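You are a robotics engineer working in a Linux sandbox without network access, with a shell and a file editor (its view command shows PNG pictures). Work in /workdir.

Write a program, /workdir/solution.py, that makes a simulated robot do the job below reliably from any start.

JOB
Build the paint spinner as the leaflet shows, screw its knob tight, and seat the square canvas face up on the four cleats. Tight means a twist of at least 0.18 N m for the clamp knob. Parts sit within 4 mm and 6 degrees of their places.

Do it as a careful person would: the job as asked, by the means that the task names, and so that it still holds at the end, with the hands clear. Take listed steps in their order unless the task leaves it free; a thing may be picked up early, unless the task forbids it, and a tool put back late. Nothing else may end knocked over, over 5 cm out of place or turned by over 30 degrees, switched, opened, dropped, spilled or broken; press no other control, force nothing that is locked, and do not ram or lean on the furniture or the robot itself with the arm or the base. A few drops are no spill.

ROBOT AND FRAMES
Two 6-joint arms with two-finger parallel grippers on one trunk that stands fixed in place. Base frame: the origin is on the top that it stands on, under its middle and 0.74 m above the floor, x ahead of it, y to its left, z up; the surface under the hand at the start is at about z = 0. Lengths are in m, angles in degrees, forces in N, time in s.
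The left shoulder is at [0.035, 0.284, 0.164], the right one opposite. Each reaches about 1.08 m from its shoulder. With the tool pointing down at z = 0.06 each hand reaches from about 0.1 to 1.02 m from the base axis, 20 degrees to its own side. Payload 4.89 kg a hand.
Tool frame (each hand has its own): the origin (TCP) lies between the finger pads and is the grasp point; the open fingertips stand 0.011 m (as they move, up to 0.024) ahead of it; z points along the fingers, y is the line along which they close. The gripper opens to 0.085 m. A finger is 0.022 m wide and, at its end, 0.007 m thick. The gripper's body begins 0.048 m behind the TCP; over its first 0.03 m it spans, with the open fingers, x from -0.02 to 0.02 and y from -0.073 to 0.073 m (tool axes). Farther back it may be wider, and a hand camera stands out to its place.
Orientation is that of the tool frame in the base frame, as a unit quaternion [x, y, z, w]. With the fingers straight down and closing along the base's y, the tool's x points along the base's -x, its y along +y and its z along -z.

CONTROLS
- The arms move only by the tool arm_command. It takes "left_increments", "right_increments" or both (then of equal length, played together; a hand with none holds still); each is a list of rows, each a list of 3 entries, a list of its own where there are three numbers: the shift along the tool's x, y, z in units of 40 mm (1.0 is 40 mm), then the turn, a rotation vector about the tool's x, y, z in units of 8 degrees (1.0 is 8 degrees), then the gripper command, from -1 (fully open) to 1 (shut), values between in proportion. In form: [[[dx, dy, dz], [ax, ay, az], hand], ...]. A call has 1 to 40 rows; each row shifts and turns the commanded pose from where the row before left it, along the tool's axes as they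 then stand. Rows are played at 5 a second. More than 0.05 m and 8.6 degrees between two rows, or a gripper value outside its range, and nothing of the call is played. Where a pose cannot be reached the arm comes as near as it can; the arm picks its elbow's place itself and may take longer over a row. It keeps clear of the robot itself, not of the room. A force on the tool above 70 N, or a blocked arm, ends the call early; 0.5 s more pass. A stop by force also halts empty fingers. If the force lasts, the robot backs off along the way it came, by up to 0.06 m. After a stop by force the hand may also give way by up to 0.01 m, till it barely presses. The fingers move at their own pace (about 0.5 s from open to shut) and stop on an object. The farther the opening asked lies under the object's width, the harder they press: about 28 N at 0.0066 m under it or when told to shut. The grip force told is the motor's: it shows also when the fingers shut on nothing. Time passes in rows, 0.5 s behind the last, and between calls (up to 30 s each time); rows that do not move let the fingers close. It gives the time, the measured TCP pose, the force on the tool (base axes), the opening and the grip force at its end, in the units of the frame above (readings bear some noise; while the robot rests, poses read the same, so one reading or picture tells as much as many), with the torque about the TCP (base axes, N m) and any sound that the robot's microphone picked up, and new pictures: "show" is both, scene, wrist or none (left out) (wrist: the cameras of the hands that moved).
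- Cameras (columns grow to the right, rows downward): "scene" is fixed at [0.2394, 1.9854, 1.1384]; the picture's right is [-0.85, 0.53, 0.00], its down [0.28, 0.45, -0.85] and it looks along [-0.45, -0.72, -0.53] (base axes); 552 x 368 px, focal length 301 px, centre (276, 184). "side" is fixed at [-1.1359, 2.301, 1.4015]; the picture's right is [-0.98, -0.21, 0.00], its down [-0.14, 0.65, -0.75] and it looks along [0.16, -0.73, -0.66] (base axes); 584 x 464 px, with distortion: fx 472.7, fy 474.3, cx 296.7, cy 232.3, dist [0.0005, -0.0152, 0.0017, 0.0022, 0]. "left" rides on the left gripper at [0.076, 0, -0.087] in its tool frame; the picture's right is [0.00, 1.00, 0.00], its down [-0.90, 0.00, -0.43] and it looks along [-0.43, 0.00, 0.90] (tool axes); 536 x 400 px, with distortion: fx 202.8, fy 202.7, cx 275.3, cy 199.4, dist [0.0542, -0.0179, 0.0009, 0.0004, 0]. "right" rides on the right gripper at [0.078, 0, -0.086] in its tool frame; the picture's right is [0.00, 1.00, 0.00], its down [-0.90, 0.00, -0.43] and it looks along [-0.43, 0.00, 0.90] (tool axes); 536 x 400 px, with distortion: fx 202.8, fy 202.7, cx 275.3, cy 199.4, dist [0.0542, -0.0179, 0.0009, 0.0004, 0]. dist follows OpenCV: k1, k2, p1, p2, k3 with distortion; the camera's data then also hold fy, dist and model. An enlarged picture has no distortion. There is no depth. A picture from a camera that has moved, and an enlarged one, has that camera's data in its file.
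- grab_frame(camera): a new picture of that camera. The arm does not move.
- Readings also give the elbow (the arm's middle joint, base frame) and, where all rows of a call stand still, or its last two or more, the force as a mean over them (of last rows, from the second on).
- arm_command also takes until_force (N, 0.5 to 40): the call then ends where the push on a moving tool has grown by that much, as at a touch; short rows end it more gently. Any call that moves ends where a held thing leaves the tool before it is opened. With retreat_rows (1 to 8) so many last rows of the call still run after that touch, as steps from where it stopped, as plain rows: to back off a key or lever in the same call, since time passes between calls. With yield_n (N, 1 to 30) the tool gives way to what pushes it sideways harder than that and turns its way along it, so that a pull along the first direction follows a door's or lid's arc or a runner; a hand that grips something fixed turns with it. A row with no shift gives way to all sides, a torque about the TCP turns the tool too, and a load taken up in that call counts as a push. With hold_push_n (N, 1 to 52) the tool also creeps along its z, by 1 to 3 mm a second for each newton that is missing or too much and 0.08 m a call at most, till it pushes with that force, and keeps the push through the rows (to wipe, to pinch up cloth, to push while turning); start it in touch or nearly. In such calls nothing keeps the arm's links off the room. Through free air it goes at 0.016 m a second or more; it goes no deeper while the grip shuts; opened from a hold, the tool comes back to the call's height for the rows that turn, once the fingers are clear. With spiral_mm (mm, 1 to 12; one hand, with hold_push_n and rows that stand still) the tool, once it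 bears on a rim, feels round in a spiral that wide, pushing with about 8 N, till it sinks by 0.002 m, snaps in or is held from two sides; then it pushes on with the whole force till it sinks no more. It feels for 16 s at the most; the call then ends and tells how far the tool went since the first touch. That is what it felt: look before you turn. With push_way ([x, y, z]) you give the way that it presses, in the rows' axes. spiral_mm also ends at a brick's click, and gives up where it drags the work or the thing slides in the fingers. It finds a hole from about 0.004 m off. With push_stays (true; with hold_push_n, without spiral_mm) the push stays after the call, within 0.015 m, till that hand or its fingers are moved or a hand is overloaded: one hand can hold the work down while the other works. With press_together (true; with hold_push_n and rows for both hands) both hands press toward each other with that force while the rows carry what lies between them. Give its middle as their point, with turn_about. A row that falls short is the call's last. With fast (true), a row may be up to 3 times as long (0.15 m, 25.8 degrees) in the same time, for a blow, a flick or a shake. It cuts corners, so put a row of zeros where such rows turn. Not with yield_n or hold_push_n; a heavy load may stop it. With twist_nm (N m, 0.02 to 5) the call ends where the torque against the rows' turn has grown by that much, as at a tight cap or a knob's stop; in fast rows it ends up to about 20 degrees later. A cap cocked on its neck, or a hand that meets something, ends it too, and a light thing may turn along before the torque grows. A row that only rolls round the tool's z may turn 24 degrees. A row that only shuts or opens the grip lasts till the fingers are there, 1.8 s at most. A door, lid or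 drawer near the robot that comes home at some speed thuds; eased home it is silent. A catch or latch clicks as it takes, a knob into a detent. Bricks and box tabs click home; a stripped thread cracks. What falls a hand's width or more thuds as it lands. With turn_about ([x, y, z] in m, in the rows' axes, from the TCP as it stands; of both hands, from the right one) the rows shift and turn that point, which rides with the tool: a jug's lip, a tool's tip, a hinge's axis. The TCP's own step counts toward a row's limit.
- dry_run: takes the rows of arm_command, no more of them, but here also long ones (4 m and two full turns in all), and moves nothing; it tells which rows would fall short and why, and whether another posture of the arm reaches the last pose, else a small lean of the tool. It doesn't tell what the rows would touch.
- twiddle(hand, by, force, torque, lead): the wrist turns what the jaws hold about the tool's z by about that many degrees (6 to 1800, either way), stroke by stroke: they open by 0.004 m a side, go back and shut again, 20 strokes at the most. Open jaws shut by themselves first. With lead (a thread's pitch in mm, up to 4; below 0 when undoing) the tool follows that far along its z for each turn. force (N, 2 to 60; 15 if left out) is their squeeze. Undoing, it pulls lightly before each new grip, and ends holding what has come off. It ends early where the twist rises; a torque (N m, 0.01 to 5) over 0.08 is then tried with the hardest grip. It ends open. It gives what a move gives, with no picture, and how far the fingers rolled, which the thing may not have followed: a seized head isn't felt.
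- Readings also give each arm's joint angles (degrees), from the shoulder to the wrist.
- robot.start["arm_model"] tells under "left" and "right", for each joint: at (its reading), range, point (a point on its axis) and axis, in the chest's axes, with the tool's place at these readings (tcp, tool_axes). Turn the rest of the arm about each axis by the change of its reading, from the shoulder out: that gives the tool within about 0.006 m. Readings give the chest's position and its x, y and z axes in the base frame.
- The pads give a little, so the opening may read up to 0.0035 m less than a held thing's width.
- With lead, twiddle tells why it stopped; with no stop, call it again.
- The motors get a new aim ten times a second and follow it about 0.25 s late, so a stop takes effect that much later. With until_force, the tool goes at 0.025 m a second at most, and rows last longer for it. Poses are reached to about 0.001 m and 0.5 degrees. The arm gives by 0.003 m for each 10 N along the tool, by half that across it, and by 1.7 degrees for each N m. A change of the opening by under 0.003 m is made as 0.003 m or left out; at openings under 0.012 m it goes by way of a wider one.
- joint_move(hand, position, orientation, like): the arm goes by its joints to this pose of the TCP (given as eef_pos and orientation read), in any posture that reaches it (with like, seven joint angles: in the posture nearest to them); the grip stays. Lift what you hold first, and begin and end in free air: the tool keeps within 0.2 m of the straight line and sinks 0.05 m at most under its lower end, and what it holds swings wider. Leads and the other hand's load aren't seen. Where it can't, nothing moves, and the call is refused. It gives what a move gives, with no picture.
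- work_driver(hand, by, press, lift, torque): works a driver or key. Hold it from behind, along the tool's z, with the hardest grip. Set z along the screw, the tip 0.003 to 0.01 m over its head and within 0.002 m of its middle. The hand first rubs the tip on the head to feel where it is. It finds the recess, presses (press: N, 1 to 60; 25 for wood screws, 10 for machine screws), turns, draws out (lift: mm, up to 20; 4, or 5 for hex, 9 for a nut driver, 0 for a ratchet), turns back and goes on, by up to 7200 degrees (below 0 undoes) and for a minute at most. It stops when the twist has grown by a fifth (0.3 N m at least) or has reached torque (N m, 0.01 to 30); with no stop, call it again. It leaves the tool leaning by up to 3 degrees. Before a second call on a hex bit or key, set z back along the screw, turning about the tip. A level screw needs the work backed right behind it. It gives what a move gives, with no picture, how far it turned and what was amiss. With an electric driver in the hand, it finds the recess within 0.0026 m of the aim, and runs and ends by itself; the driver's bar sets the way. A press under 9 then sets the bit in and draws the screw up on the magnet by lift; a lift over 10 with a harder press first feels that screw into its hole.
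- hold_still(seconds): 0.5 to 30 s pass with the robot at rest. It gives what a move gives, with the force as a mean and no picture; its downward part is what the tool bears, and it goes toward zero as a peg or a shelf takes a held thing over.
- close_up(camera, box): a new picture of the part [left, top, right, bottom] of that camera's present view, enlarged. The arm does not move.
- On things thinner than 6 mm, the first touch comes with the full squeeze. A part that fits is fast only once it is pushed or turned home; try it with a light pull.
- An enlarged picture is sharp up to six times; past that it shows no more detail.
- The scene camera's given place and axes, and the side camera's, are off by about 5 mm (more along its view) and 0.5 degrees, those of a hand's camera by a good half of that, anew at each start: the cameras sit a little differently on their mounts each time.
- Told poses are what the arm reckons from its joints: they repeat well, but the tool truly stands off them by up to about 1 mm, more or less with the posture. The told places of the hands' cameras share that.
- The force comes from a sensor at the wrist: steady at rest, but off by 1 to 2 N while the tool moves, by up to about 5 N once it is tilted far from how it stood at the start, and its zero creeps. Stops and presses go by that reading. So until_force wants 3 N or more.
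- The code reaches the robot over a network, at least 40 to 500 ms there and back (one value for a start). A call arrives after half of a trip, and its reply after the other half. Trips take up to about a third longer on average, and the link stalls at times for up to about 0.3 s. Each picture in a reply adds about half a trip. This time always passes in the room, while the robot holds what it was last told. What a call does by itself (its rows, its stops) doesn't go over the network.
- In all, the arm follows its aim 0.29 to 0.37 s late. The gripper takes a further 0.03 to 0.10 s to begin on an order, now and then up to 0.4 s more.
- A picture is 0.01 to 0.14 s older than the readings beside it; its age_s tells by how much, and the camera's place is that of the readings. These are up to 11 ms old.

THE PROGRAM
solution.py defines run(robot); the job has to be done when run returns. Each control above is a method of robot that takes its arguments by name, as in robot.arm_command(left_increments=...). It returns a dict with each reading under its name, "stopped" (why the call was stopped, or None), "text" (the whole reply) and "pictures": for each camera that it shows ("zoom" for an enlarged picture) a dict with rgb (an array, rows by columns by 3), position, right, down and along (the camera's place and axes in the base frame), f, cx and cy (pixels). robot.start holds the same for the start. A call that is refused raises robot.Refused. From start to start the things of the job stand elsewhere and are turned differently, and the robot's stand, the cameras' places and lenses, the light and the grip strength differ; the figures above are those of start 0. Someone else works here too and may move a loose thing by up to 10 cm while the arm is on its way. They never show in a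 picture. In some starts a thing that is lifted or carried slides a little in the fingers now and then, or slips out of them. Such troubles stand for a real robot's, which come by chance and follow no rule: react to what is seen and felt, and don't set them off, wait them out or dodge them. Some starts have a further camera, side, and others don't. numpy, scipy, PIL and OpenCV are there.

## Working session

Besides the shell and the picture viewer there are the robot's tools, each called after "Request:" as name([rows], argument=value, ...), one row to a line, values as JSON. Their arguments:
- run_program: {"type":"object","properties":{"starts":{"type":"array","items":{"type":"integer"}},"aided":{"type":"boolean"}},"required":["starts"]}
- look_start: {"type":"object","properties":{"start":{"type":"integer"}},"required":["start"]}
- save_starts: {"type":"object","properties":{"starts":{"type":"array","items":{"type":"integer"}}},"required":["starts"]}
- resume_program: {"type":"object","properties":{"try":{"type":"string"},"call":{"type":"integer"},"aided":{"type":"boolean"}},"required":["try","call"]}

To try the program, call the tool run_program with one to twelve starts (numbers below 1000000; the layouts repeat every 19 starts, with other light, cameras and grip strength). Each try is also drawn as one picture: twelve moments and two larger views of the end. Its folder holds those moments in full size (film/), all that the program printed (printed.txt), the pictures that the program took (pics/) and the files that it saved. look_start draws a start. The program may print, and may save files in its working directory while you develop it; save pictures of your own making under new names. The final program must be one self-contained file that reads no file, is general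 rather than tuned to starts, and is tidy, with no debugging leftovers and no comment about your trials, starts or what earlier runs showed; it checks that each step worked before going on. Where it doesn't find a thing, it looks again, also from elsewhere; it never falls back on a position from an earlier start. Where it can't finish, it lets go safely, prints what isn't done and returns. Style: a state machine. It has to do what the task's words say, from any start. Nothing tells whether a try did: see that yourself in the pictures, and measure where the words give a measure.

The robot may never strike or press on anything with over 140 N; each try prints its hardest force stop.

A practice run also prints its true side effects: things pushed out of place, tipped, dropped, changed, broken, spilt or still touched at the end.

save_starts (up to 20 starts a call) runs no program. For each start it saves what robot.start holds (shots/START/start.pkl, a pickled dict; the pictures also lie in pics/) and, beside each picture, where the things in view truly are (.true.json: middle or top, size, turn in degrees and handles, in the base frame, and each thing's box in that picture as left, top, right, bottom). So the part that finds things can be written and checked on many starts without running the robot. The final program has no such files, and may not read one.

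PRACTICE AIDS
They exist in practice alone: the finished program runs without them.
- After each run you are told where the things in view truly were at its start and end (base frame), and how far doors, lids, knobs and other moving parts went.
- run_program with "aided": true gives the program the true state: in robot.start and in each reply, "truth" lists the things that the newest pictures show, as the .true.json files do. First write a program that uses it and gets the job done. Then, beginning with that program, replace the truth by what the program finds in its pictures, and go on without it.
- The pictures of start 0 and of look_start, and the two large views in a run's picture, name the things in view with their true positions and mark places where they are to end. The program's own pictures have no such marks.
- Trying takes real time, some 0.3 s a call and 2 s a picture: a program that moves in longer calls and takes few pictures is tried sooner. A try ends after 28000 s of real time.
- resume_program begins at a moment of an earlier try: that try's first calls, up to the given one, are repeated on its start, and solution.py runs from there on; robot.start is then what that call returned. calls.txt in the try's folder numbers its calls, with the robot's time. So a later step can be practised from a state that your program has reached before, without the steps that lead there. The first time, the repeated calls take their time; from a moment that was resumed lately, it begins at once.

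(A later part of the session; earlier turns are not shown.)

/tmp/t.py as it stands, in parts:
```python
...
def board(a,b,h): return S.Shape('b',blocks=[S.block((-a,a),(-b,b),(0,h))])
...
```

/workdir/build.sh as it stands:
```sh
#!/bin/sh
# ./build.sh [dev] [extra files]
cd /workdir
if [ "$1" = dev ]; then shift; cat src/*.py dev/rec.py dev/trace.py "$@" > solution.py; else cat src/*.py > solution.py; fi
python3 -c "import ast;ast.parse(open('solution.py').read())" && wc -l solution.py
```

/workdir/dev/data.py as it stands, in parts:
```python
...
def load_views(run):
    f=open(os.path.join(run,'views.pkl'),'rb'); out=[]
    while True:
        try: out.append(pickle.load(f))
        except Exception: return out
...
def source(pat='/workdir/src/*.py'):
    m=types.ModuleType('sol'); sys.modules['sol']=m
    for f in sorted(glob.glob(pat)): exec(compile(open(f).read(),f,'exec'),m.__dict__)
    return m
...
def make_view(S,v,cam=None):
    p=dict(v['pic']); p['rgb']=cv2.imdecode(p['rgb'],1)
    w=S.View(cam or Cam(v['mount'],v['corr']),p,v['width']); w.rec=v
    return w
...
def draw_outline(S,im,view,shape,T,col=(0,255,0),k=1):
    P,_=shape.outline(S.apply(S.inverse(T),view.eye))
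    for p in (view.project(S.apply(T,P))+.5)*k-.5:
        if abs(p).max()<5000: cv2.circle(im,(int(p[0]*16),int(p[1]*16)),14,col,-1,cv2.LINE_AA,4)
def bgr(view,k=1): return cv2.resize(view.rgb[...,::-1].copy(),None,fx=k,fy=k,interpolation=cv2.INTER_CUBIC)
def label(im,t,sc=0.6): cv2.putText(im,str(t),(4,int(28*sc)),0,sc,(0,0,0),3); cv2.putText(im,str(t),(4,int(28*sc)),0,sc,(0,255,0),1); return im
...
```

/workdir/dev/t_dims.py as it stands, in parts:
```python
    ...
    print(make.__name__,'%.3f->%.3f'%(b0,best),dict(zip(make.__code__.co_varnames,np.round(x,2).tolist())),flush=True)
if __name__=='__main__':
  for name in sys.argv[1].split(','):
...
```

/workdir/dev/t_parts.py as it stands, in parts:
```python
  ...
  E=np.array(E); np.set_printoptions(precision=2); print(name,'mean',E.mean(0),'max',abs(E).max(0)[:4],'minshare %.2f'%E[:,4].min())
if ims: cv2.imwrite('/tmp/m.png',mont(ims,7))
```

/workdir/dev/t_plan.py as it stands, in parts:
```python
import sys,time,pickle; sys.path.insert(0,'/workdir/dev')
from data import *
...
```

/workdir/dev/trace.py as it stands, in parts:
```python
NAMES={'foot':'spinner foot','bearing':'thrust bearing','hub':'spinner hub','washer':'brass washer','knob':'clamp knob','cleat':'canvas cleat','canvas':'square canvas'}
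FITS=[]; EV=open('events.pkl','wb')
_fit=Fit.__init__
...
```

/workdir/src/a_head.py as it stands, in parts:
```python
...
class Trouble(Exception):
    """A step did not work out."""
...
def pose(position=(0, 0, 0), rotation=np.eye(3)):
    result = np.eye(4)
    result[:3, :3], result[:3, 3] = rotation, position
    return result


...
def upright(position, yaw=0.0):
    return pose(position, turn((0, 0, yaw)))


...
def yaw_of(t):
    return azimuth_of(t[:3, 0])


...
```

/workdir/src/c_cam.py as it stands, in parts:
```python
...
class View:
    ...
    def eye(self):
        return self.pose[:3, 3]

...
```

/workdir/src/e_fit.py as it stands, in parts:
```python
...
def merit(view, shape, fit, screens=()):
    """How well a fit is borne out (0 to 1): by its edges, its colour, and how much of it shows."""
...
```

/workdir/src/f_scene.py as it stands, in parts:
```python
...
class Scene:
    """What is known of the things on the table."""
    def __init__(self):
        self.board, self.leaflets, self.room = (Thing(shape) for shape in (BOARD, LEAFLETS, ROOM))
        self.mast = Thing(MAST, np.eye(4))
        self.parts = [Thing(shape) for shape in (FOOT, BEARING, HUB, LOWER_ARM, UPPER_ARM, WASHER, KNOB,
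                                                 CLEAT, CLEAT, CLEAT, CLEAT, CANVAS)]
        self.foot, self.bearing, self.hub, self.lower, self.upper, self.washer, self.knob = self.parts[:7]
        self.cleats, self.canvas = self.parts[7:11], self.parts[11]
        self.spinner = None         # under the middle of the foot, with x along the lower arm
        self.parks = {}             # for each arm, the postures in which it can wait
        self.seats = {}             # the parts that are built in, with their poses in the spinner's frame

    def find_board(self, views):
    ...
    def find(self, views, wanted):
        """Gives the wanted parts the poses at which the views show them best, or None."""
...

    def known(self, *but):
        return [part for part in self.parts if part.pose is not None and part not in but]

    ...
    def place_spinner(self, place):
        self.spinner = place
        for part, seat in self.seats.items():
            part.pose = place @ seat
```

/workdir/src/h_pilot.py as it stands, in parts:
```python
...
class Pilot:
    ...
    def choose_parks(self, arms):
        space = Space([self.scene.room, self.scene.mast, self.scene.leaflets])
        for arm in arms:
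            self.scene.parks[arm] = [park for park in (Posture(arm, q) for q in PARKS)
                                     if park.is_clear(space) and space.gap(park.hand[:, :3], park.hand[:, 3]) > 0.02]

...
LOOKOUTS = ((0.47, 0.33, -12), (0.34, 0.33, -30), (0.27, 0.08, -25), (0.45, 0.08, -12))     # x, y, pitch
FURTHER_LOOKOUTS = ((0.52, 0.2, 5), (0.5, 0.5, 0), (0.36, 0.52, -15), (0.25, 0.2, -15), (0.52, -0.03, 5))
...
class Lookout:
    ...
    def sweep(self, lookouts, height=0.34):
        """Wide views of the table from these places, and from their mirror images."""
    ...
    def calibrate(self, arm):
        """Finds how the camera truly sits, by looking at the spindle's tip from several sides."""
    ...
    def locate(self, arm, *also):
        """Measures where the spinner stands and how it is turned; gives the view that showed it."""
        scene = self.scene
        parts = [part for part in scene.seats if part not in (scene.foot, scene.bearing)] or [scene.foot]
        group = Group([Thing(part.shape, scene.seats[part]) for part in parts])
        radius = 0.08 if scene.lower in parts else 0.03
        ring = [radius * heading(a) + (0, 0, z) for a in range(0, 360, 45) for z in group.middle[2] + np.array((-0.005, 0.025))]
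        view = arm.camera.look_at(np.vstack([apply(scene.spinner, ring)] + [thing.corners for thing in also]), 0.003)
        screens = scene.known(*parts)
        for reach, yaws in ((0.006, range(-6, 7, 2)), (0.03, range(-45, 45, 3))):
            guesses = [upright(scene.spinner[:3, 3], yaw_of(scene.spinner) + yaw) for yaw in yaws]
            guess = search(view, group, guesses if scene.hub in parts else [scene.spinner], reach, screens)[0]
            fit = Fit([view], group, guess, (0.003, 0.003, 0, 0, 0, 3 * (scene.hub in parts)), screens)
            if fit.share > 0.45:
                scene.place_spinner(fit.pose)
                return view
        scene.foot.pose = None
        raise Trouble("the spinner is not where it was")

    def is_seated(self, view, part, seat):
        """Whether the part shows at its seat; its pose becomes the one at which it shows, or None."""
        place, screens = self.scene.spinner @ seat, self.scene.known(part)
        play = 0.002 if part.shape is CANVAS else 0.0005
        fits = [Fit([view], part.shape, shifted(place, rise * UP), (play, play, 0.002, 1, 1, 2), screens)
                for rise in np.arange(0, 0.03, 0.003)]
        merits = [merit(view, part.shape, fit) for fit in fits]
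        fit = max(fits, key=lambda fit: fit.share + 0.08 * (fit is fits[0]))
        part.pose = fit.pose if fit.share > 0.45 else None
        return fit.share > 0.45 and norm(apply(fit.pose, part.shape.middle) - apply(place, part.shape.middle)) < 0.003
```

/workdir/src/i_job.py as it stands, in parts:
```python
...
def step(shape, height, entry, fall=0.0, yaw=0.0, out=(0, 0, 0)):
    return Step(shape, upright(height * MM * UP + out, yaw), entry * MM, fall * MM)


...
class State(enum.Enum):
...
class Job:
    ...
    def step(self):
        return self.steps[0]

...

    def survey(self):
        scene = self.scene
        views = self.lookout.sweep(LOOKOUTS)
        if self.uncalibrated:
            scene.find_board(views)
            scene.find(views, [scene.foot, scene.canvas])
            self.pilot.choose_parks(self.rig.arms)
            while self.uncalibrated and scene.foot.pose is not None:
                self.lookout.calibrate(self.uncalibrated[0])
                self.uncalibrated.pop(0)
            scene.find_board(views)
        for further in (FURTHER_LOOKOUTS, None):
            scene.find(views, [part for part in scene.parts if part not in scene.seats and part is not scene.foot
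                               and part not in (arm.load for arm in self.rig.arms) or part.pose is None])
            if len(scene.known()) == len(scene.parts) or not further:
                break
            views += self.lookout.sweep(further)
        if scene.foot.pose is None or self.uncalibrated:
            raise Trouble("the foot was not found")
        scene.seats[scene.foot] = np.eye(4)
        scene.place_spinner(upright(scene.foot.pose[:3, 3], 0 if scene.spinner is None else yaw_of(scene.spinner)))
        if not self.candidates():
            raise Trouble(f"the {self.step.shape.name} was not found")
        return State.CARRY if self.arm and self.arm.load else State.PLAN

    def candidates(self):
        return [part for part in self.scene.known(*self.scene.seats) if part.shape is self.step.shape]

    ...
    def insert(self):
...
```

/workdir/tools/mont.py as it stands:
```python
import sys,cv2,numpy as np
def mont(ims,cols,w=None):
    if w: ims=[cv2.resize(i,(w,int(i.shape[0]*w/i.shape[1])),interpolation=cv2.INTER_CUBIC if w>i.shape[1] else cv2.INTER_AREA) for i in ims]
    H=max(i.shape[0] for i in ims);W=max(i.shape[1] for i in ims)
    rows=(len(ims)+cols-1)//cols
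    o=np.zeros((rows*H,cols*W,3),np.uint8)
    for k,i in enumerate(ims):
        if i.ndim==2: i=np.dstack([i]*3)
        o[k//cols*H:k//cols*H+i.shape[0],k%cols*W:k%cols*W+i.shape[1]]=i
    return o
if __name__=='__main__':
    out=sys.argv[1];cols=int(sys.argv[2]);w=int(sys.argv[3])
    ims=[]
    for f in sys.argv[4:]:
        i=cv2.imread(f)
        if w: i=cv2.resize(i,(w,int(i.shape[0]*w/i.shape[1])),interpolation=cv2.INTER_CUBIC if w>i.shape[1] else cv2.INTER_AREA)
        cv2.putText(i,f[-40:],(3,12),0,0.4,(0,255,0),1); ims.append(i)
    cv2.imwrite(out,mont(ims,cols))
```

```bash
cd /workdir && cut -c1-250 runs/017_start4/log.txt | head -100; grep -v "^[A-Z]* .* #" runs/017_start6/log.txt | cut -c1-200 | head -26 | tail -8
cat > dev/show.py <<'E'
"""python3 dev/show.py RUN kinds|v1,v2 [cols width] -> /tmp/m.png with fitted outlines"""
import sys; sys.path.insert(0,'/workdir/dev')
from data import *
def events(run):
    f=open(os.path.join(run,'events.pkl'),'rb'); out=[]
    while True:
        try: out.append(pickle.load(f))
        except Exception: return out
def scene_of(S,sn):
    sc=S.Scene()
    if sn['board'] is not None: sc.board.pose=sc.leaflets.pose=sn['board']; sc.room.pose=S.upright(sn['board'][:3,3])
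    for p,T in zip(sc.parts,sn['poses']): p.pose=T
    sc.seats={sc.parts[k]:s for k,s in sn['seats'].items()}; sc.spinner=sn['spinner']
    return sc
def rundir(r): return glob.glob('/workdir/runs/%03d_start%s'%(int(r.split('_')[0]),r.split('_')[1]))[0]
if __name__=='__main__':
    S=source(); ims=[]; cols,w=4,400
    for a in sys.argv[1:]:
        if ':' not in a: cols,w=map(int,a.split('x')); continue
        run,sel=a.split(':'); sel=sel.split(','); R=load_views(rundir(run))
        for e in events(rundir(run)):
            if 'v0' not in e: continue
            for i in range(e['v0'],e['v1']) or [e['v1']-1]:
                if e['kind'] in sel or str(i) in sel:
                    v=make_view(S,R[i]); im=bgr(v); sc=scene_of(S,e['after']); s0=scene_of(S,e['before'])
                    P=[sc.parts.index(p) for p in sc.seats] if e['kind']=='locate' else [e['part']] if e['part'] is not None else []
                    for k in P:
                        if sc.parts[k].pose is not None: draw_outline(S,im,v,sc.parts[k].shape,sc.parts[k].pose)
                        elif s0.parts[k].pose is not None: draw_outline(S,im,v,sc.parts[k].shape,s0.parts[k].pose,(255,0,255))
                    ims.append(label(im,'%s v%d %s %.2f'%(run,i,e['kind'],e['share'])))
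    cv2.imwrite('/tmp/m.png',mont(ims,cols,w))
E
python3 dev/show.py 17_4:inspect,gauge,locate 5x320
```

```text
START bearing #0 t0 cpu1
SURVEY bearing #2 t4 cpu1
    calibrate v13 sh 0.99  foot [319.6  65.5  37. ] t0 y0 | err [-0.4  0.5 -0. ] t0 y-90.0 
    calibrate v19 sh 0.99  foot [320.7  65.8  37. ] t0 y0 | err [ 0.7  0.8 -0. ] t0 y-90.0 
     [('bearing', ([238, 193, 14], 0)), ('hub', ([204, 370, 39], 0)), ('lower arm', ([345, 433, 15], 0)), ('upper arm', ([445, 377, 15], 0)), ('washer', ([246, -114, 19], 0)), ('knob', ([206, 43, 17], 0)), ('cleat', ([460, 167, 33], 0)), ('cleat', ([
PLAN bearing #47 t99 cpu17
    plan right  cost 0.8+0.0 lean 0/0 w 31 [ 62.  31.  98. 130.  90.   6.] [ 48.  20. 112. 132.  90.  -2.]
APPROACH bearing #47 t99 cpu18
    inspect v20 sh 0.88 True bearing [238.4 192.4  14. ] t0 y5 | err [0.4 0.4 0. ] t0 y-71.0 
GRASP bearing #51 t121 cpu18
  #55 arm_com right {'until_force': 5} [0.2383, 0.1922, 0.0348] F [0.1, -0.3, -0.2] w 0.049  
  #57 arm_com right {'until_force': 12} [0.2381, 0.1922, 0.0725] F [-0.3, 0.4, -1.5] w 0.0296  
CARRY bearing #57 t132 cpu18
    gauge v21 sh 0.84  bearing [239.  192.8  51.2] t1 y5 | err [ 1.   0.8 -0.8] t1 y-57.0 d [-0.8 -0.4  0.7] r [-0.4 -0.6 -0. ] w 29.6
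INSERT bearing #59 t135 cpu18
    gauge v22 sh 0.87  bearing [321.2  65.7 108. ] t0 y-0 | err [ 1.2  0.7 -1. ] t1 y-62.0 d [-0.4  0.5  0.1] r [-0.2 -0.1 -0. ] w 29.6
    locate v23 sh 0.65  foot [320.7  65.9  37. ] t0 y0 | err [ 0.7  0.9 -0. ] t0 y-90.0 
  #63 arm_com right {'until_force': 4} [0.3203, 0.0649, 0.0623] F [0.1, 0.5, -0.6] w 0.0296 TOUCH 
  #64 arm_com right {'until_force': 4} [0.3198, 0.0649, 0.0587] F [-0.2, 0.4, 1.0] w 0.0296  
CHECK bearing #66 t147 cpu18
    locate v24 sh 0.57  foot [320.5  65.9  37. ] t0 y0 | err [ 0.5  0.9 -0. ] t0 y-90.0 
    is_seated v24 sh 0.90 True bearing [319.9  65.2  38.7] t1 y-0 | err [-0.1  0.2  0.7] t0 y-62.0 
PLAN hub #67 t147 cpu19
    plan right  cost 2.8+1.1 lean 20/19 w 58 [  64.   51.   62.  108.   70. -103.] [ 56.  18. 116. 142. 108.  65.]
APPROACH hub #67 t147 cpu19
    inspect v25 sh 0.68 True hub [204.6 371.   38.5] t0 y55 | err [ 0.6  1.  -0.5] t0 y-35.0 
GRASP hub #71 t159 cpu20
  #74 arm_com right {'until_force': 5} [0.2069, 0.37, 0.0474] F [0.2, 0.0, -0.2] w 0.0768  
  #76 arm_com right {'until_force': 12} [0.2308, 0.3644, 0.1159] F [0.3, 0.1, -1.5] w 0.0581  
CARRY hub #76 t173 cpu20
    gauge v26 sh 0.73  hub [227.7 366.4 106. ] t0 y55 | err [-0.3  1.4 -1. ] t0 y-35.0 d [-0.7 -0.7  0.9] r [-0.1 -0.1  0. ] w 58.1
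INSERT hub #78 t181 cpu20
    gauge v27 sh 0.71  hub [319.3  67.5 142.8] t0 y-120 | err [ 1.3  0.5 -1.2] t1 y150.0 d [-0.4  1.1  0.4] r [0.1 0.4 0.1] w 58.1
    locate v28 sh 0.65  foot [320.7  65.5  37. ] t0 y60 | err [ 0.7  0.5 -0. ] t0 y-90.0 
  #83 arm_com right {'until_force': 4} [0.3168, 0.0661, 0.0818] F [0.0, 0.3, 1.0] w 0.0581  
CHECK hub #85 t192 cpu20
    locate v29 sh 0.61  foot [321.  66.  37.] t0 y60 | err [ 1.  1. -0.] t0 y-90.0 
    is_seated v29 sh 0.74 True hub [320.8  65.9  71.8] t0 y60 | err [ 0.8  0.9 -1.2] t0 y150.0 
PLAN lower arm #86 t192 cpu21
    plan left  cost 0.9+0.1 lean 0/0 w 22 [-37. -10. 152. 141.  90.  39.] [ 30.  -0. 129. 129.  90.  90.]
APPROACH lower arm #86 t192 cpu21
    inspect v30 sh 0.63 True lower arm [345.2 432.4  15.1] t0 y75 | err [-0.8  0.4  0.1] t0 y75.0 
GRASP lower arm #90 t205 cpu21
  #93 arm_com left {'until_force': 5} [0.356, 0.4742, 0.0342] F [-0.2, 0.1, 0.6] w 0.0403  
  #95 arm_com left {'until_force': 12} [0.3557, 0.4739, 0.0747] F [-0.3, -0.5, -0.9] w 0.022  
CARRY lower arm #95 t214 cpu21
    gauge v31 sh 0.65  lower arm [344.1 431.9  56.4] t0 y76 | err [-0.9 -0.1  0.4] t0 y76.0 d [ 0.4  0.8 -0.6] r [ 0.  -0.1 -0.4] w 22.0
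INSERT lower arm #97 t220 cpu21
    gauge v32 sh 0.69  lower arm [321.1  65.6 151.1] t0 y60 | err [-0.9  0.6  1.1] t0 y60.0 d [-0.2  0.  -0.2] r [0.  0.4 0.1] w 22.0
    locate v33 sh 0.68  hub [319.1  65.8  72.7] t0 y60 | err [-0.9  0.8 -0.3] t0 y150.0 
  #101 arm_com left {'until_force': 4} [0.3415, 0.1025, 0.1002] F [-0.4, -0.1, 0.6] w 0.022 TOUCH 
CHECK lower arm #103 t230 cpu21
    locate v34 sh 0.77  hub [319.1  65.6  72.7] t0 y60 | err [-0.9  0.6 -0.3] t0 y150.0 
    is_seated v34 sh 0.72 True lower arm [319.1  65.2  82.8] t0 y60 | err [-0.9  0.2  1.8] t0 y60.0 
PLAN upper arm #104 t230 cpu22
    plan left  cost 0.2+0.0 lean 0/0 w 22 [ -7.   5. 138. 143.  90. -94.] [ 36.   7. 121. 128.  90.   5.]
APPROACH upper arm #104 t230 cpu22
    inspect v35 sh 0.68 True upper arm [444.5 376.8  15. ] t0 y94 | err [-0.5  0.8  0. ] t0 y-86.0 
GRASP upper arm #107 t240 cpu22
  #109 arm_com left {'until_force': 5} [0.4479, 0.3342, 0.035] F [-0.1, -0.4, 0.2] w 0.0403  
  #111 arm_com left {'until_force': 12} [0.4477, 0.334, 0.0754] F [-0.2, -0.1, -0.5] w 0.022  
CARRY upper arm #111 t248 cpu22
    gauge v36 sh 0.72  upper arm [444.5 376.2  55.9] t0 y94 | err [-0.5  0.2 -0.1] t0 y-86.0 d [-0.5  0.  -0.6] r [ 0.2 -0.1 -0.3] w 22.0
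INSERT upper arm #113 t254 cpu22
    gauge v37 sh 0.70  upper arm [320.   65.7 150.5] t0 y150 | err [0.  0.7 0.5] t1 y-30.0 d [ 0.3  0.7 -0.3] r [0.1 0.5 0.1] w 22.0
    locate v38 sh 0.58  hub [319.4  65.1  72.7] t0 y60 | err [-0.6  0.1 -0.3] t0 y150.0 
  #118 arm_com left {'until_force': 4} [0.3559, 0.0434, 0.1019] F [-0.4, 0.4, -0.1] w 0.022 TOUCH 
CHECK upper arm #120 t265 cpu22
    locate v39 sh 0.59  hub [320.   65.   72.7] t0 y60 | err [ 0.  -0.  -0.3] t0 y150.0 
    is_seated v39 sh 0.74 True upper arm [319.8  65.1  80.1] t0 y150 | err [-1.2  1.1 -0.9] t0 y-30.0 
PLAN washer #121 t265 cpu23
    plan left  cost 0.1+0.0 lean 0/0 w 31 [ 57.  23. 111. 134.  90.  10.] [ 36.   1. 126. 127.  90. -28.]
APPROACH washer #121 t265 cpu23
    inspect v40 sh 0.92 True washer [ 244.6 -114.2   19. ] t0 y2 | err [-0.4  0.8 -0. ] t0 y-90.0 
GRASP washer #124 t270 cpu23
  #128 arm_com left {'until_force': 5} [0.2444, -0.1146, 0.0386] F [-0.6, 0.0, 0.4] w 0.049  
  #130 arm_com left {'until_force': 12} [0.2443, -0.1142, 0.0749] F [-0.1, 0.0, -0.6] w 0.0308  
CARRY washer #130 t282 cpu23
    gauge v41 sh 0.89  washer [ 244.9 -114.9   53.8] t2 y2 | err [-0.1  0.1 -1.2] t0 y-90.0 d [-1.  -0.4  1.4] r [ 0.1  1.8 -0. ] w 30.8
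INSERT washer #132 t286 cpu23
    gauge v42 sh 0.88  washer [320.3  64.2 162.9] t0 y-15 | err [ 0.3 -0.8 -1.1] t2 y-107.0 d [-0.1 -0.   0.1] r [ 0.2 -0.1 -0. ] w 30.8
    locate v43 sh 0.68  hub [319.9  64.8  72.7] t0 y60 | err [-0.1 -0.2 -0.3] t0 y150.0 
  #138 arm_com left {'until_force': 4} [0.3195, 0.0671, 0.1123] F [-0.5, 0.1, 0.3] w 0.0308  
CHECK washer #140 t298 cpu23
    locate v44 sh 0.65  hub [319.8  65.3  72.7] t0 y60 | err [-0.2  0.3 -0.3] t0 y150.0 
    is_seated v44 sh 0.91 False washer [320.2  65.5  85.9] t1 y60 | err [ 0.2 -0.5 -3.1] t0 y-107.0 
TROUBLE check the washer does not sit in its place
RECOVER washer #141 t298 cpu24
PLAN washer #141 t298 cpu24
TROUBLE plan there is no way to take hold of the washer
RECOVER washer #141 t298 cpu51
PLAN washer #141 t298 cpu51
SURVEY washer #141 t298 cpu51
     [('washer', ([329, -269, 11], 0)), ('knob', ([206, 42, 17], 0)), ('cleat', ([376, -307, 33], 0)), ('cleat', ([494, -183, 33], 0)), ('cleat', ([461, 168, 33], 0)), ('cleat', ([403, -253, 33], 0)), ('canvas', ([442, -184, 85], 90))]
PLAN washer #161 t364 cpu56
TROUBLE plan there is no way to take hold of the washer
RECOVER washer #161 t364 cpu74
PLAN washer #161 t364 cpu74
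SURVEY washer #161 t364 cpu74
     [('washer', ([328, -213, 11], 0)), ('knob', ([205, 43, 17], 0)), ('cleat', ([460, 167, 33], 0)), ('cleat', ([495, -182, 33], 0)), ('cleat', ([403, -253, 33], 0)), ('cleat', ([376, -305, 33], 0)), ('canvas', ([441, -183, 85], 90))]
TROUBLE survey the foot was not found
TROUBLE survey the foot was not found
TROUBLE survey the foot was not found
TROUBLE survey the foot was not found
TROUBLE survey the foot was not found
TROUBLE survey the foot was not found
TROUBLE survey the foot was not found
TROUBLE survey the foot was not found
```

View /tmp/m.png

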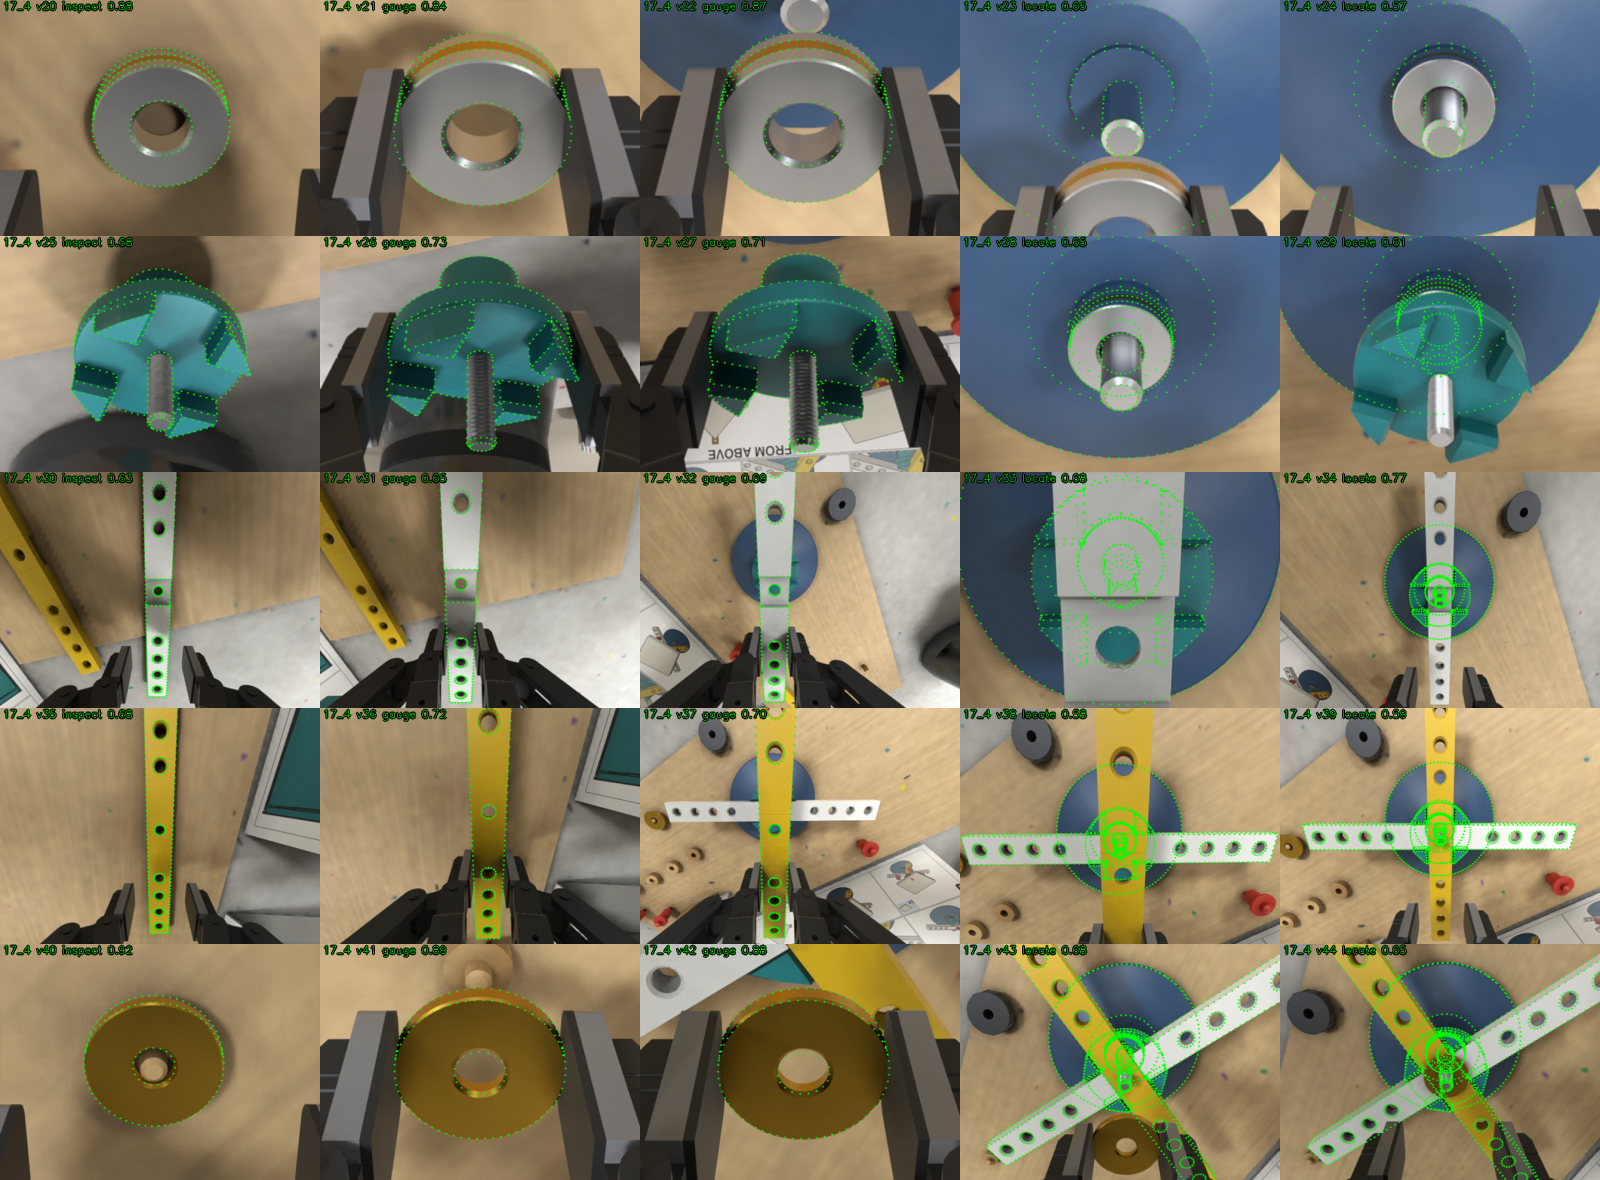

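```bash
cd /workdir && grep -B3 "TROUBLE insert" runs/017_start6/log.txt | cut -c1-200; cat > tools/ed.py <<'E'
def sub(f,a,b,n=1):
    f='/workdir/'+f; s=open(f).read(); assert s.count(a)>=1,(f,a); assert n==0 or s.count(a)==1,('many',f,a); open(f,'w').write(s.replace(a,b))
def between(f,a,z,b):
    """replace from a up to (not including) z"""
    f='/workdir/'+f; s=open(f).read(); assert s.count(a)==1,(f,a,s.count(a)); i=s.index(a); j=s.index(z,i+1) if z else len(s); open(f,'w').write(s[:i]+b+s[j:])
E
PYTHONPATH=tools python3 - <<'E'
from ed import *
sub('src/h_pilot.py','''(scene.foot, scene.bearing)] or [scene.foot]''','''(scene.foot, scene.bearing)] or list(scene.seats)''')
sub('src/h_pilot.py','''            if fit.share > 0.45:
                scene.place''','''            if fit.share > 0.33:
                scene.place''')
sub('src/h_pilot.py','''        scene.foot.pose = None
        raise Trouble("the spinner''','''        for part in scene.seats:
            part.pose = None
        raise Trouble("the spinner''')
sub('src/h_pilot.py','''        merits = [merit(view, part.shape, fit) for fit in fits]
''','')
sub('src/h_pilot.py','''part.shape.middle)) < 0.003''','''part.shape.middle)) < 0.0055''')
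between('src/i_job.py','    def survey(self):','    def candidates','''    def survey(self):
        scene = self.scene
        views = self.lookout.sweep(LOOKOUTS)
        if self.uncalibrated:
            scene.find_board(views)
            scene.find(views, [scene.foot, scene.canvas])
            self.pilot.choose_parks(self.rig.arms)
            while self.uncalibrated and scene.foot.pose is not None:
                self.lookout.calibrate(self.uncalibrated[0])
                self.uncalibrated.pop(0)
            scene.find_board(views)
        held = [arm.load for arm in self.rig.arms if arm.load]
        if not scene.take_stock(views, held):
            scene.take_stock(views + self.lookout.sweep(FURTHER_LOOKOUTS), held)
        if scene.foot.pose is None or self.uncalibrated:
            raise Trouble("the foot was not found")
        if not self.candidates():
            raise Trouble(f"the {self.step.shape.name} was not found")
        return State.CARRY if held else State.PLAN

''')
sub('src/f_scene.py','''    def known(self''','''    def take_stock(self, views, held):
        """Looks for the spinner, if it is lost, and for all loose parts; tells whether all were found."""
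        if self.foot.pose is None:
            self.find(views, [self.foot])
        if self.foot.pose is not None:
            self.place_spinner(upright(self.foot.pose[:3, 3], 0 if self.spinner is None else yaw_of(self.spinner)))
        self.find(views, [part for part in self.parts if part not in self.seats and part not in held])
        return len(self.known()) == len(self.parts)

    def known(self''')
sub('src/f_scene.py','''        self.seats = {}             # the parts that are built in, with their poses in the spinner's frame''','''        self.seats = {self.foot: np.eye(4)}     # the parts that are built in, with their poses in the spinner''')
E
./build.sh dev
```

```text
INSERT hub #75 t177 cpu22
    gauge v27 sh 0.81  hub [426.7  56.4 141. ] t0 y45 | err [-0.3  0.4  0. ] t1 y-45.0 d [-0.1 -0.3  0.1] r [-0.1  0.4  0.1] w 57.6
    locate v28 sh 0.40 EXC foot None 
TROUBLE insert the spinner is not where it was
1893 solution.py
```

Request:
run_program(starts=[4,6], aided=true)

```text
start 4: the program ran to its end; ended at 802 s after 355 calls; force stops 0; side effects: sp cleat3 is still touched; picture: runs/018_start4/film.png
truly, at the start (base frame, m): spinner foot middle [0.32, 0.065, 0.037], turned -90.0 degrees; thrust bearing middle [0.238, 0.192, 0.014], turned -71.0 degrees; spinner hub middle [0.204, 0.37, 0.039], turned -35.0 degrees; lower arm middle [0.346, 0.432, 0.015], turned 75.0 degrees; upper arm middle [0.445, 0.376, 0.015], turned -86.0 degrees; brass washer middle [0.245, -0.115, 0.019], turned -90.0 degrees; canvas cleat middle [0.461, 0.167, 0.033], turned -105.0 degrees; canvas cleat middle [0.402, -0.254, 0.033], turned 4.0 degrees; canvas cleat middle [0.494, -0.184, 0.033], turned -19.0 degrees; canvas cleat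 middle [0.375, -0.308, 0.033], turned 175.0 degrees; square canvas middle [0.44, -0.185, 0.085], turned -90.0 degrees; clamp knob middle [0.206, 0.042, 0.017], turned -63.0 degrees; mailer leaflet middle [0.624, 0.585, 0.133], turned -90.0 degrees; spinner leaflet middle [0.63, 0.065, 0.133], turned -90.0 degrees; spinner board middle [0.355, 0.065, 0.017], turned -90.0 degrees
truly, at the end (base frame, m): spinner foot middle [0.32, 0.066, 0.037], turned -90.0 degrees; thrust bearing middle [0.321, 0.066, 0.038], turned -37.0 degrees; spinner hub middle [0.321, 0.066, 0.073], turned 146.0 degrees; lower arm middle [0.32, 0.066, 0.081], turned 58.0 degrees; upper arm middle [0.321, 0.066, 0.081], turned -33.0 degrees; brass washer middle [0.321, 0.066, 0.089], turned -135.0 degrees; canvas cleat middle [0.527, 0.123, 0.018], turned 168.0 degrees; canvas cleat middle [0.402, -0.254, 0.033], turned 4.0 degrees; canvas cleat middle [0.283, 0.008, 0.174], turned -61.0 degrees; square canvas middle [0.44, -0.185, 0.085], turned -90.0 degrees; clamp knob middle [0.321, 0.066, 0.099], turned -150.0 degrees; spinner board middle [0.355, 0.065, 0.017], turned -90.0 degrees; spinner leaflet middle [0.63, 0.065, 0.133], turned -90.0 degrees
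APPROACH: the left arm cannot reach its pose
APPROACH: the left arm cannot reach its pose
INSERT: the cleat did not go onto its seat
INSERT: the cleat did not go onto its seat
INSERT: the cleat did not go onto its seat
INSERT: the cleat did not go onto its seat
INSERT: the cleat did not go onto its seat
INSERT: the cleat did not go onto its seat
INSERT: the cleat did not go onto its seat
INSERT: the cleat did not go onto its seat
INSERT: the cleat did not go onto its seat
INSERT: the cleat did not go onto its seat
INSERT: the cleat did not go onto its seat
Not done: cleat, cleat, cleat, canvas

start 6: the program ran to its end; ended at 625 s after 263 calls; force stops 0; side effects: none; picture: runs/018_start6/film.png
truly, at the start (base frame, m): spinner foot middle [0.425, 0.055, 0.037], turned -18.0 degrees; thrust bearing middle [0.253, 0.179, 0.014], turned -2.0 degrees; spinner hub middle [0.194, 0.356, 0.039], turned -55.0 degrees; lower arm middle [0.335, 0.329, 0.015], turned -90.0 degrees; upper arm middle [0.41, 0.39, 0.015], turned -89.0 degrees; canvas cleat middle [0.384, -0.148, 0.033], turned 106.0 degrees; canvas cleat middle [0.388, -0.195, 0.033], turned 80.0 degrees; canvas cleat middle [0.408, -0.318, 0.033], turned 14.0 degrees; canvas cleat middle [0.336, -0.238, 0.033], turned -156.0 degrees; square canvas middle [0.43, -0.186, 0.085], turned -90.0 degrees; clamp knob middle [0.269, -0.332, 0.017], turned -99.0 degrees; spinner leaflet middle [0.635, 0.043, 0.133], turned -89.0 degrees; mailer leaflet middle [0.624, 0.585, 0.133], turned -90.0 degrees; spinner board middle [0.345, 0.064, 0.017], turned -90.0 degrees
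truly, at the end (base frame, m): spinner foot middle [0.425, 0.055, 0.037], turned -18.0 degrees; thrust bearing middle [0.425, 0.055, 0.038], turned -8.0 degrees; spinner hub middle [0.425, 0.056, 0.073], turned 146.0 degrees; lower arm middle [0.424, 0.055, 0.081], turned -123.0 degrees; upper arm middle [0.424, 0.056, 0.081], turned -34.0 degrees; brass washer middle [0.425, 0.055, 0.089], turned -148.0 degrees; canvas cleat middle [0.384, -0.148, 0.033], turned 106.0 degrees; canvas cleat middle [0.388, -0.195, 0.033], turned 80.0 degrees; canvas cleat middle [0.408, -0.318, 0.033], turned 14.0 degrees; square canvas middle [0.43, -0.186, 0.085], turned -90.0 degrees; clamp knob middle [0.425, 0.056, 0.099], turned -67.0 degrees; spinner board middle [0.345, 0.064, 0.017], turned -90.0 degrees; spinner leaflet middle [0.635, 0.043, 0.133], turned -89.0 degrees
GRASP: the left arm cannot reach its pose
INSERT: the hub did not go onto its seat
TIGHTEN: the right arm cannot reach its pose
TIGHTEN: the right arm cannot reach its pose
TIGHTEN: the right arm cannot reach its pose
TIGHTEN: the right arm cannot reach its pose
TIGHTEN: the right arm cannot reach its pose
TIGHTEN: the right arm cannot reach its pose
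TIGHTEN: the right arm cannot reach its pose
TIGHTEN: the right arm cannot reach its pose
TIGHTEN: the right arm cannot reach its pose
TIGHTEN: the right arm cannot reach its pose
TIGHTEN: the right arm cannot reach its pose
Not done: knob, cleat, cleat, cleat, cleat, canvas
```

```bash
cd /workdir && sed -n '/^PLAN knob/,$p' runs/018_start4/log.txt | grep -v "^[A-Z_]* .*#.* cpu" | cut -c1-420 | head -48; echo ======; grep -B4 "TROUBLE" runs/018_start6/log.txt | cut -c1-420 | head -24
```

```text
    plan left  cost 0.1+0.0 lean 0/0 w 35 [ 50.   6. 137. 142.  90.  52.] [ 36.  -1. 125. 125.  90. -22.]
    inspect v45 sh 0.74 True knob [205.3  42.5  17. ] t0 y0 | err [-0.7  0.5  0. ] t0 y-63.0 
  #151 arm_com left {'until_force': 5} [0.2052, 0.0426, 0.0343] F [-0.1, 0.0, 0.8] w 0.0536  
  #153 arm_com left {'until_force': 12} [0.2051, 0.0426, 0.0777] F [-0.2, -0.1, -0.8] w 0.0327  
    gauge v46 sh 0.82  knob [206.3  43.   59.3] t1 y-0 | err [ 0.3  1.  -0.7] t0 y-63.0 d [-1.1  0.4  1. ] r [-0.2  1.1  0. ] w 32.7
    gauge v47 sh 0.82  knob [319.2  65.2 176. ] t1 y-60 | err [ 0.2 -0.8 -2. ] t1 y-124.0 d [-0.1 -0.2  1.1] r [ 0.8 -0.2 -0. ] w 32.7
    locate v48 sh 0.69  hub [319.2  65.3  72.7] t0 y60 | err [-0.8  0.3 -0.3] t0 y150.0 
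  #159 arm_com left {'until_force': 4} [0.3184, 0.0665, 0.126] F [-0.4, 0.1, 0.2] w 0.0327  
    locate v49 sh 0.67  hub [318.8  65.9  72.7] t0 y60 | err [-1.2  0.9 -0.3] t0 y150.0 
    is_seated v49 sh 0.78 True knob [318.9  65.8 105.9] t1 y60 | err [-1.1  0.8 -0.1] t0 y-127.0 
    locate v50 sh 0.59  hub [320.   66.4  72.7] t0 y60 | err [ 0.   1.4 -0.3] t0 y150.0 
  #171 arm_com left {'until_force': 4} [0.3826, 0.1749, 0.0914] F [-0.1, 0.1, 0.3] w 0.0456  
  #176 twiddle right {'hand': 'right', 'by': 1800, 'lead': 1.25, 'torque': 0.3} [0.3197, 0.0657, 0.1245] F [0.5, 0.1, -0.5] w 0.0505  ['fingers rolled: 1040.0', 'strokes: 7']
  #177 twiddle right {'hand': 'right', 'by': 1800, 'lead': 1.25, 'torque': 0.3} [0.3208, 0.0658, 0.1234] F [0.2, -0.1, -0.4] w 0.0498  ['fingers rolled: 900.0', 'strokes: 6']
  #178 twiddle right {'hand': 'right', 'by': 1800, 'lead': 1.25, 'torque': 0.3} [0.3202, 0.0656, 0.1225] F [-0.5, 0.6, -0.8] w 0.0486 the twist at the wrist rose to the torque asked for ['fingers rolled: 228.0', 'strokes: 4']
    locate v51 sh 0.68  hub [321.1  65.7  72.7] t0 y62 | err [ 1.1  0.7 -0.3] t0 y151.0 
    is_seated v51 sh 0.77 True knob [321.2  65.6  98.4] t0 y62 | err [ 1.2  0.6 -0.6] t0 y-146.0 
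    plan left  cost 0.2+0.0 lean 0/0 w 27 [ 16.  11. 125. 136.  90. 122.] [ 26.  -4. 128. 124.  90. -25.]
    inspect v52 sh 0.90 True cleat [460.6 166.9  33.2] t0 y-6 | err [-0.4 -0.1  0.2] t0 y-105.0 
  #191 arm_com left {'until_force': 5} [0.4607, 0.1673, 0.0597] F [0.1, -0.1, 0.2] w 0.0456  
  #193 arm_com left {'until_force': 12} [0.4605, 0.1672, 0.1119] F [-0.4, 0.2, -0.4] w 0.027  
    gauge v53 sh 0.83  cleat [459.6 168.1  82.9] t1 y-6 | err [-1.4  1.1 -2.1] t1 y-105.0 d [-1.5  0.4  2.2] r [ 0.6  0.5 -0. ] w 27.0
    gauge v54 sh 0.86  cleat [352.  126.2 173.1] t0 y-163 | err [-0.  -0.8 -1.9] t1 y98.0 d [ 1.  -0.8  0.1] r [0.1 0.2 0. ] w 27.0
    locate v55 sh 0.72  hub [320.   65.6  72.7] t0 y62 | err [-0.   0.6 -0.3] t0 y151.0 
    locate v56 sh 0.73  hub [319.9  65.8  72.7] t0 y62 | err [-0.1  0.8 -0.3] t0 y151.0 
    is_seated v56 sh 0.83 True cleat [352.8 125.8  98.8] t1 y62 | err [-0.2  0.8 -1.2] t0 y100.0 
    plan right  cost 0.3+0.0 lean 0/0 w 27 [ -4.  -9. 145. 136.  90.  90.] [ 46.   5. 119. 124.  90.  27.]
    inspect v57 sh 0.89 True cleat [ 375.6 -306.6   33.1] t0 y-6 | err [0.6 1.4 0.1] t0 y175.0 
  #212 arm_com right {'until_force': 5} [0.3752, -0.3059, 0.059] F [-0.3, 0.4, 0.3] w 0.0448  
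  #214 arm_com right {'until_force': 12} [0.3748, -0.3059, 0.1112] F [-0.3, -0.2, -0.7] w 0.027  
    gauge v58 sh 0.84  cleat [ 375.1 -307.7   83. ] t0 y-6 | err [ 0.1  0.3 -2. ] t0 y175.0 d [-1.1  0.1  2.1] r [-0.2  0.3  0. ] w 27.0
    gauge v59 sh 0.84  cleat [287.2   5.5 173. ] t0 y107 | err [ 1.2  0.5 -1. ] t0 y-72.0 d [-0.9 -0.2 -0.3] r [ 0.1  0.4 -0. ] w 27.0
    locate v60 sh 0.67  hub [321.   65.9  72.7] t0 y62 | err [ 1.   0.9 -0.3] t0 y151.0 
TROUBLE insert the cleat did not go onto its seat
    gauge v61 sh 0.84  cleat [287.7   5.7 172. ] t3 y107 | err [ 0.7  0.7 -1. ] t2 y-73.0 d [ 0.8  0.3 -0.1] r [-0.2  2.9  0. ] w 27.0
    gauge v62 sh 0.86  cleat [288.7   5.4 172.1] t0 y107 | err [ 0.7  1.4 -1.9] t1 y-73.0 d [-0.4  0.1  0.3] r [-0.1 -0.1  0. ] w 27.0
    locate v63 sh 0.69  hub [320.3  66.3  72.7] t0 y62 | err [ 0.3  1.3 -0.3] t0 y151.0 
TROUBLE insert the cleat did not go onto its seat
    gauge v64 sh 0.84  cleat [287.9   5.2 171.8] t1 y107 | err [ 0.9  0.2 -1.2] t1 y-73.0 d [ 0.4 -0.5 -0.2] r [ 0.1  1.4 -0. ] w 27.0
    gauge v65 sh 0.86  cleat [288.1   5.5 171.9] t0 y107 | err [ 1.1  0.5 -1.1] t1 y-72.0 d [ 0.1  0.2 -0.1] r [-0.1 -0.1  0. ] w 27.0
    locate v66 sh 0.70  hub [320.7  66.4  72.7] t0 y62 | err [ 0.7  0.4 -0.3] t0 y151.0 
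TROUBLE insert the cleat did not go onto its seat
    gauge v67 sh 0.85  cleat [287.9   5.4 171. ] t0 y107 | err [ 0.9  0.4 -1. ] t1 y-72.0 d [ 0.1 -0.1  0.2] r [ 0.1  0.1 -0. ] w 27.0
    gauge v68 sh 0.86  cleat [287.8   5.4 171.7] t0 y107 | err [ 0.8  0.4 -1.3] t1 y-72.0 d [-0.   0.1  0. ] r [-0.1  0.   0. ] w 27.0
    locate v69 sh 0.70  hub [320.6  66.3  72.7] t0 y62 | err [ 0.6  0.3 -0.3] t0 y151.0 
TROUBLE insert the cleat did not go onto its seat
    gauge v70 sh 0.85  cleat [287.6   5.3 171.5] t1 y107 | err [ 0.6  0.3 -1.5] t1 y-72.0 d [ 0.4 -0.2 -0.1] r [ 0.2  1.3 -0. ] w 27.0
    gauge v71 sh 0.87  cleat [287.9   5.5 171.7] t0 y107 | err [ 0.9  0.5 -1.3] t0 y-72.0 d [-0.1  0.  -0.2] r [-0.2 -0.1  0. ] w 27.0
======
APPROACH hub #65 t144 cpu19
    inspect v25 sh 0.79 True hub [193.5 357.4  38.8] t0 y35 | err [-0.5  1.4 -0.2] t0 y-55.0 
GRASP hub #69 t157 cpu19
  #72 arm_com left {'until_force': 5} [0.1956, 0.353, 0.0512] F [-0.6, 0.1, -0.5] w 0.0764  ["left hand out of reach, approached as far as the arm can: row 19 (row 19: the arm would meet the robot's body; short by 0.004 m and 0.0 degrees)"]
TROUBLE grasp the left arm cannot reach its pose
--
  #92 arm_com left {'until_force': 4} [0.423, 0.0558, 0.1039] F [-0.3, 0.9, 0.4] w 0.0572 TOUCH 
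  #93 arm_com left {'until_force': 4} [0.4234, 0.0556, 0.1038] F [-0.4, 0.0, -0.2] w 0.0572 TOUCH 
  #94 arm_com left {'until_force': 4} [0.4235, 0.0573, 0.1037] F [-1.0, -0.7, 0.5] w 0.0572 TOUCH 
  #95 arm_com left {'until_force': 4} [0.4221, 0.0567, 0.0997] F [0.3, 0.2, -0.3] w 0.0572 TOUCH 
TROUBLE insert the hub did not go onto its seat
--
  #202 twiddle left {'hand': 'left', 'by': 1800, 'lead': 1.25, 'torque': 0.3} [0.4248, 0.0557, 0.125] F [-0.6, 0.2, 0.0] w 0.0484  ['fingers rolled: 1060.0', 'strokes: 7']
  #203 twiddle left {'hand': 'left', 'by': 1800, 'lead': 1.25, 'torque': 0.3} [0.4259, 0.0556, 0.123] F [-0.5, -0.3, -0.1] w 0.0484  ['fingers rolled: 900.0', 'strokes: 6']
  #204 twiddle left {'hand': 'left', 'by': 1800, 'lead': 1.25, 'torque': 0.3} [0.4262, 0.0551, 0.1231] F [-0.6, -0.1, -0.1] w 0.0484 the twist at the wrist rose to the torque asked for ['fingers rolled: 204.0', 'strokes: 4']
  #208 arm_com right {} [0.3351, -0.077, 0.1204] F [2.0, -0.8, 1.5] w 0.0452  ["right hand out of reach, approached as far as the arm can: row 4 (row 4: the arm would meet the robot's body; short by 0.003 m and 0.0 degrees)"]
TROUBLE tighten the right arm cannot reach its pose
--
TIGHTEN knob #208 t573 cpu27
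    locate v55 sh 0.69  hub [424.6  56.5  72.7] t0 y57 | err [-0.4  0.5 -0.3] t0 y146.0 
  #214 arm_com right {} [0.3353, -0.0769, 0.1205] F [2.1, -1.0, 1.5] w 0.0452  ["right hand out of reach, approached as far as the arm can: row 1 (row 1: the arm would meet the robot's body; short by 0.004 m and 2.0 degrees)"]
  #218 arm_com right {} [0.3353, -0.0769, 0.1205] F [2.0, -0.5, 1.5] w 0.0452  ["right hand out of reach, approached as far as the arm can: row 1 (row 1: the arm would meet the robot's body; short by 0.013 m and 0.0 degrees)"]
TROUBLE tighten the right arm cannot reach its pose
--
```

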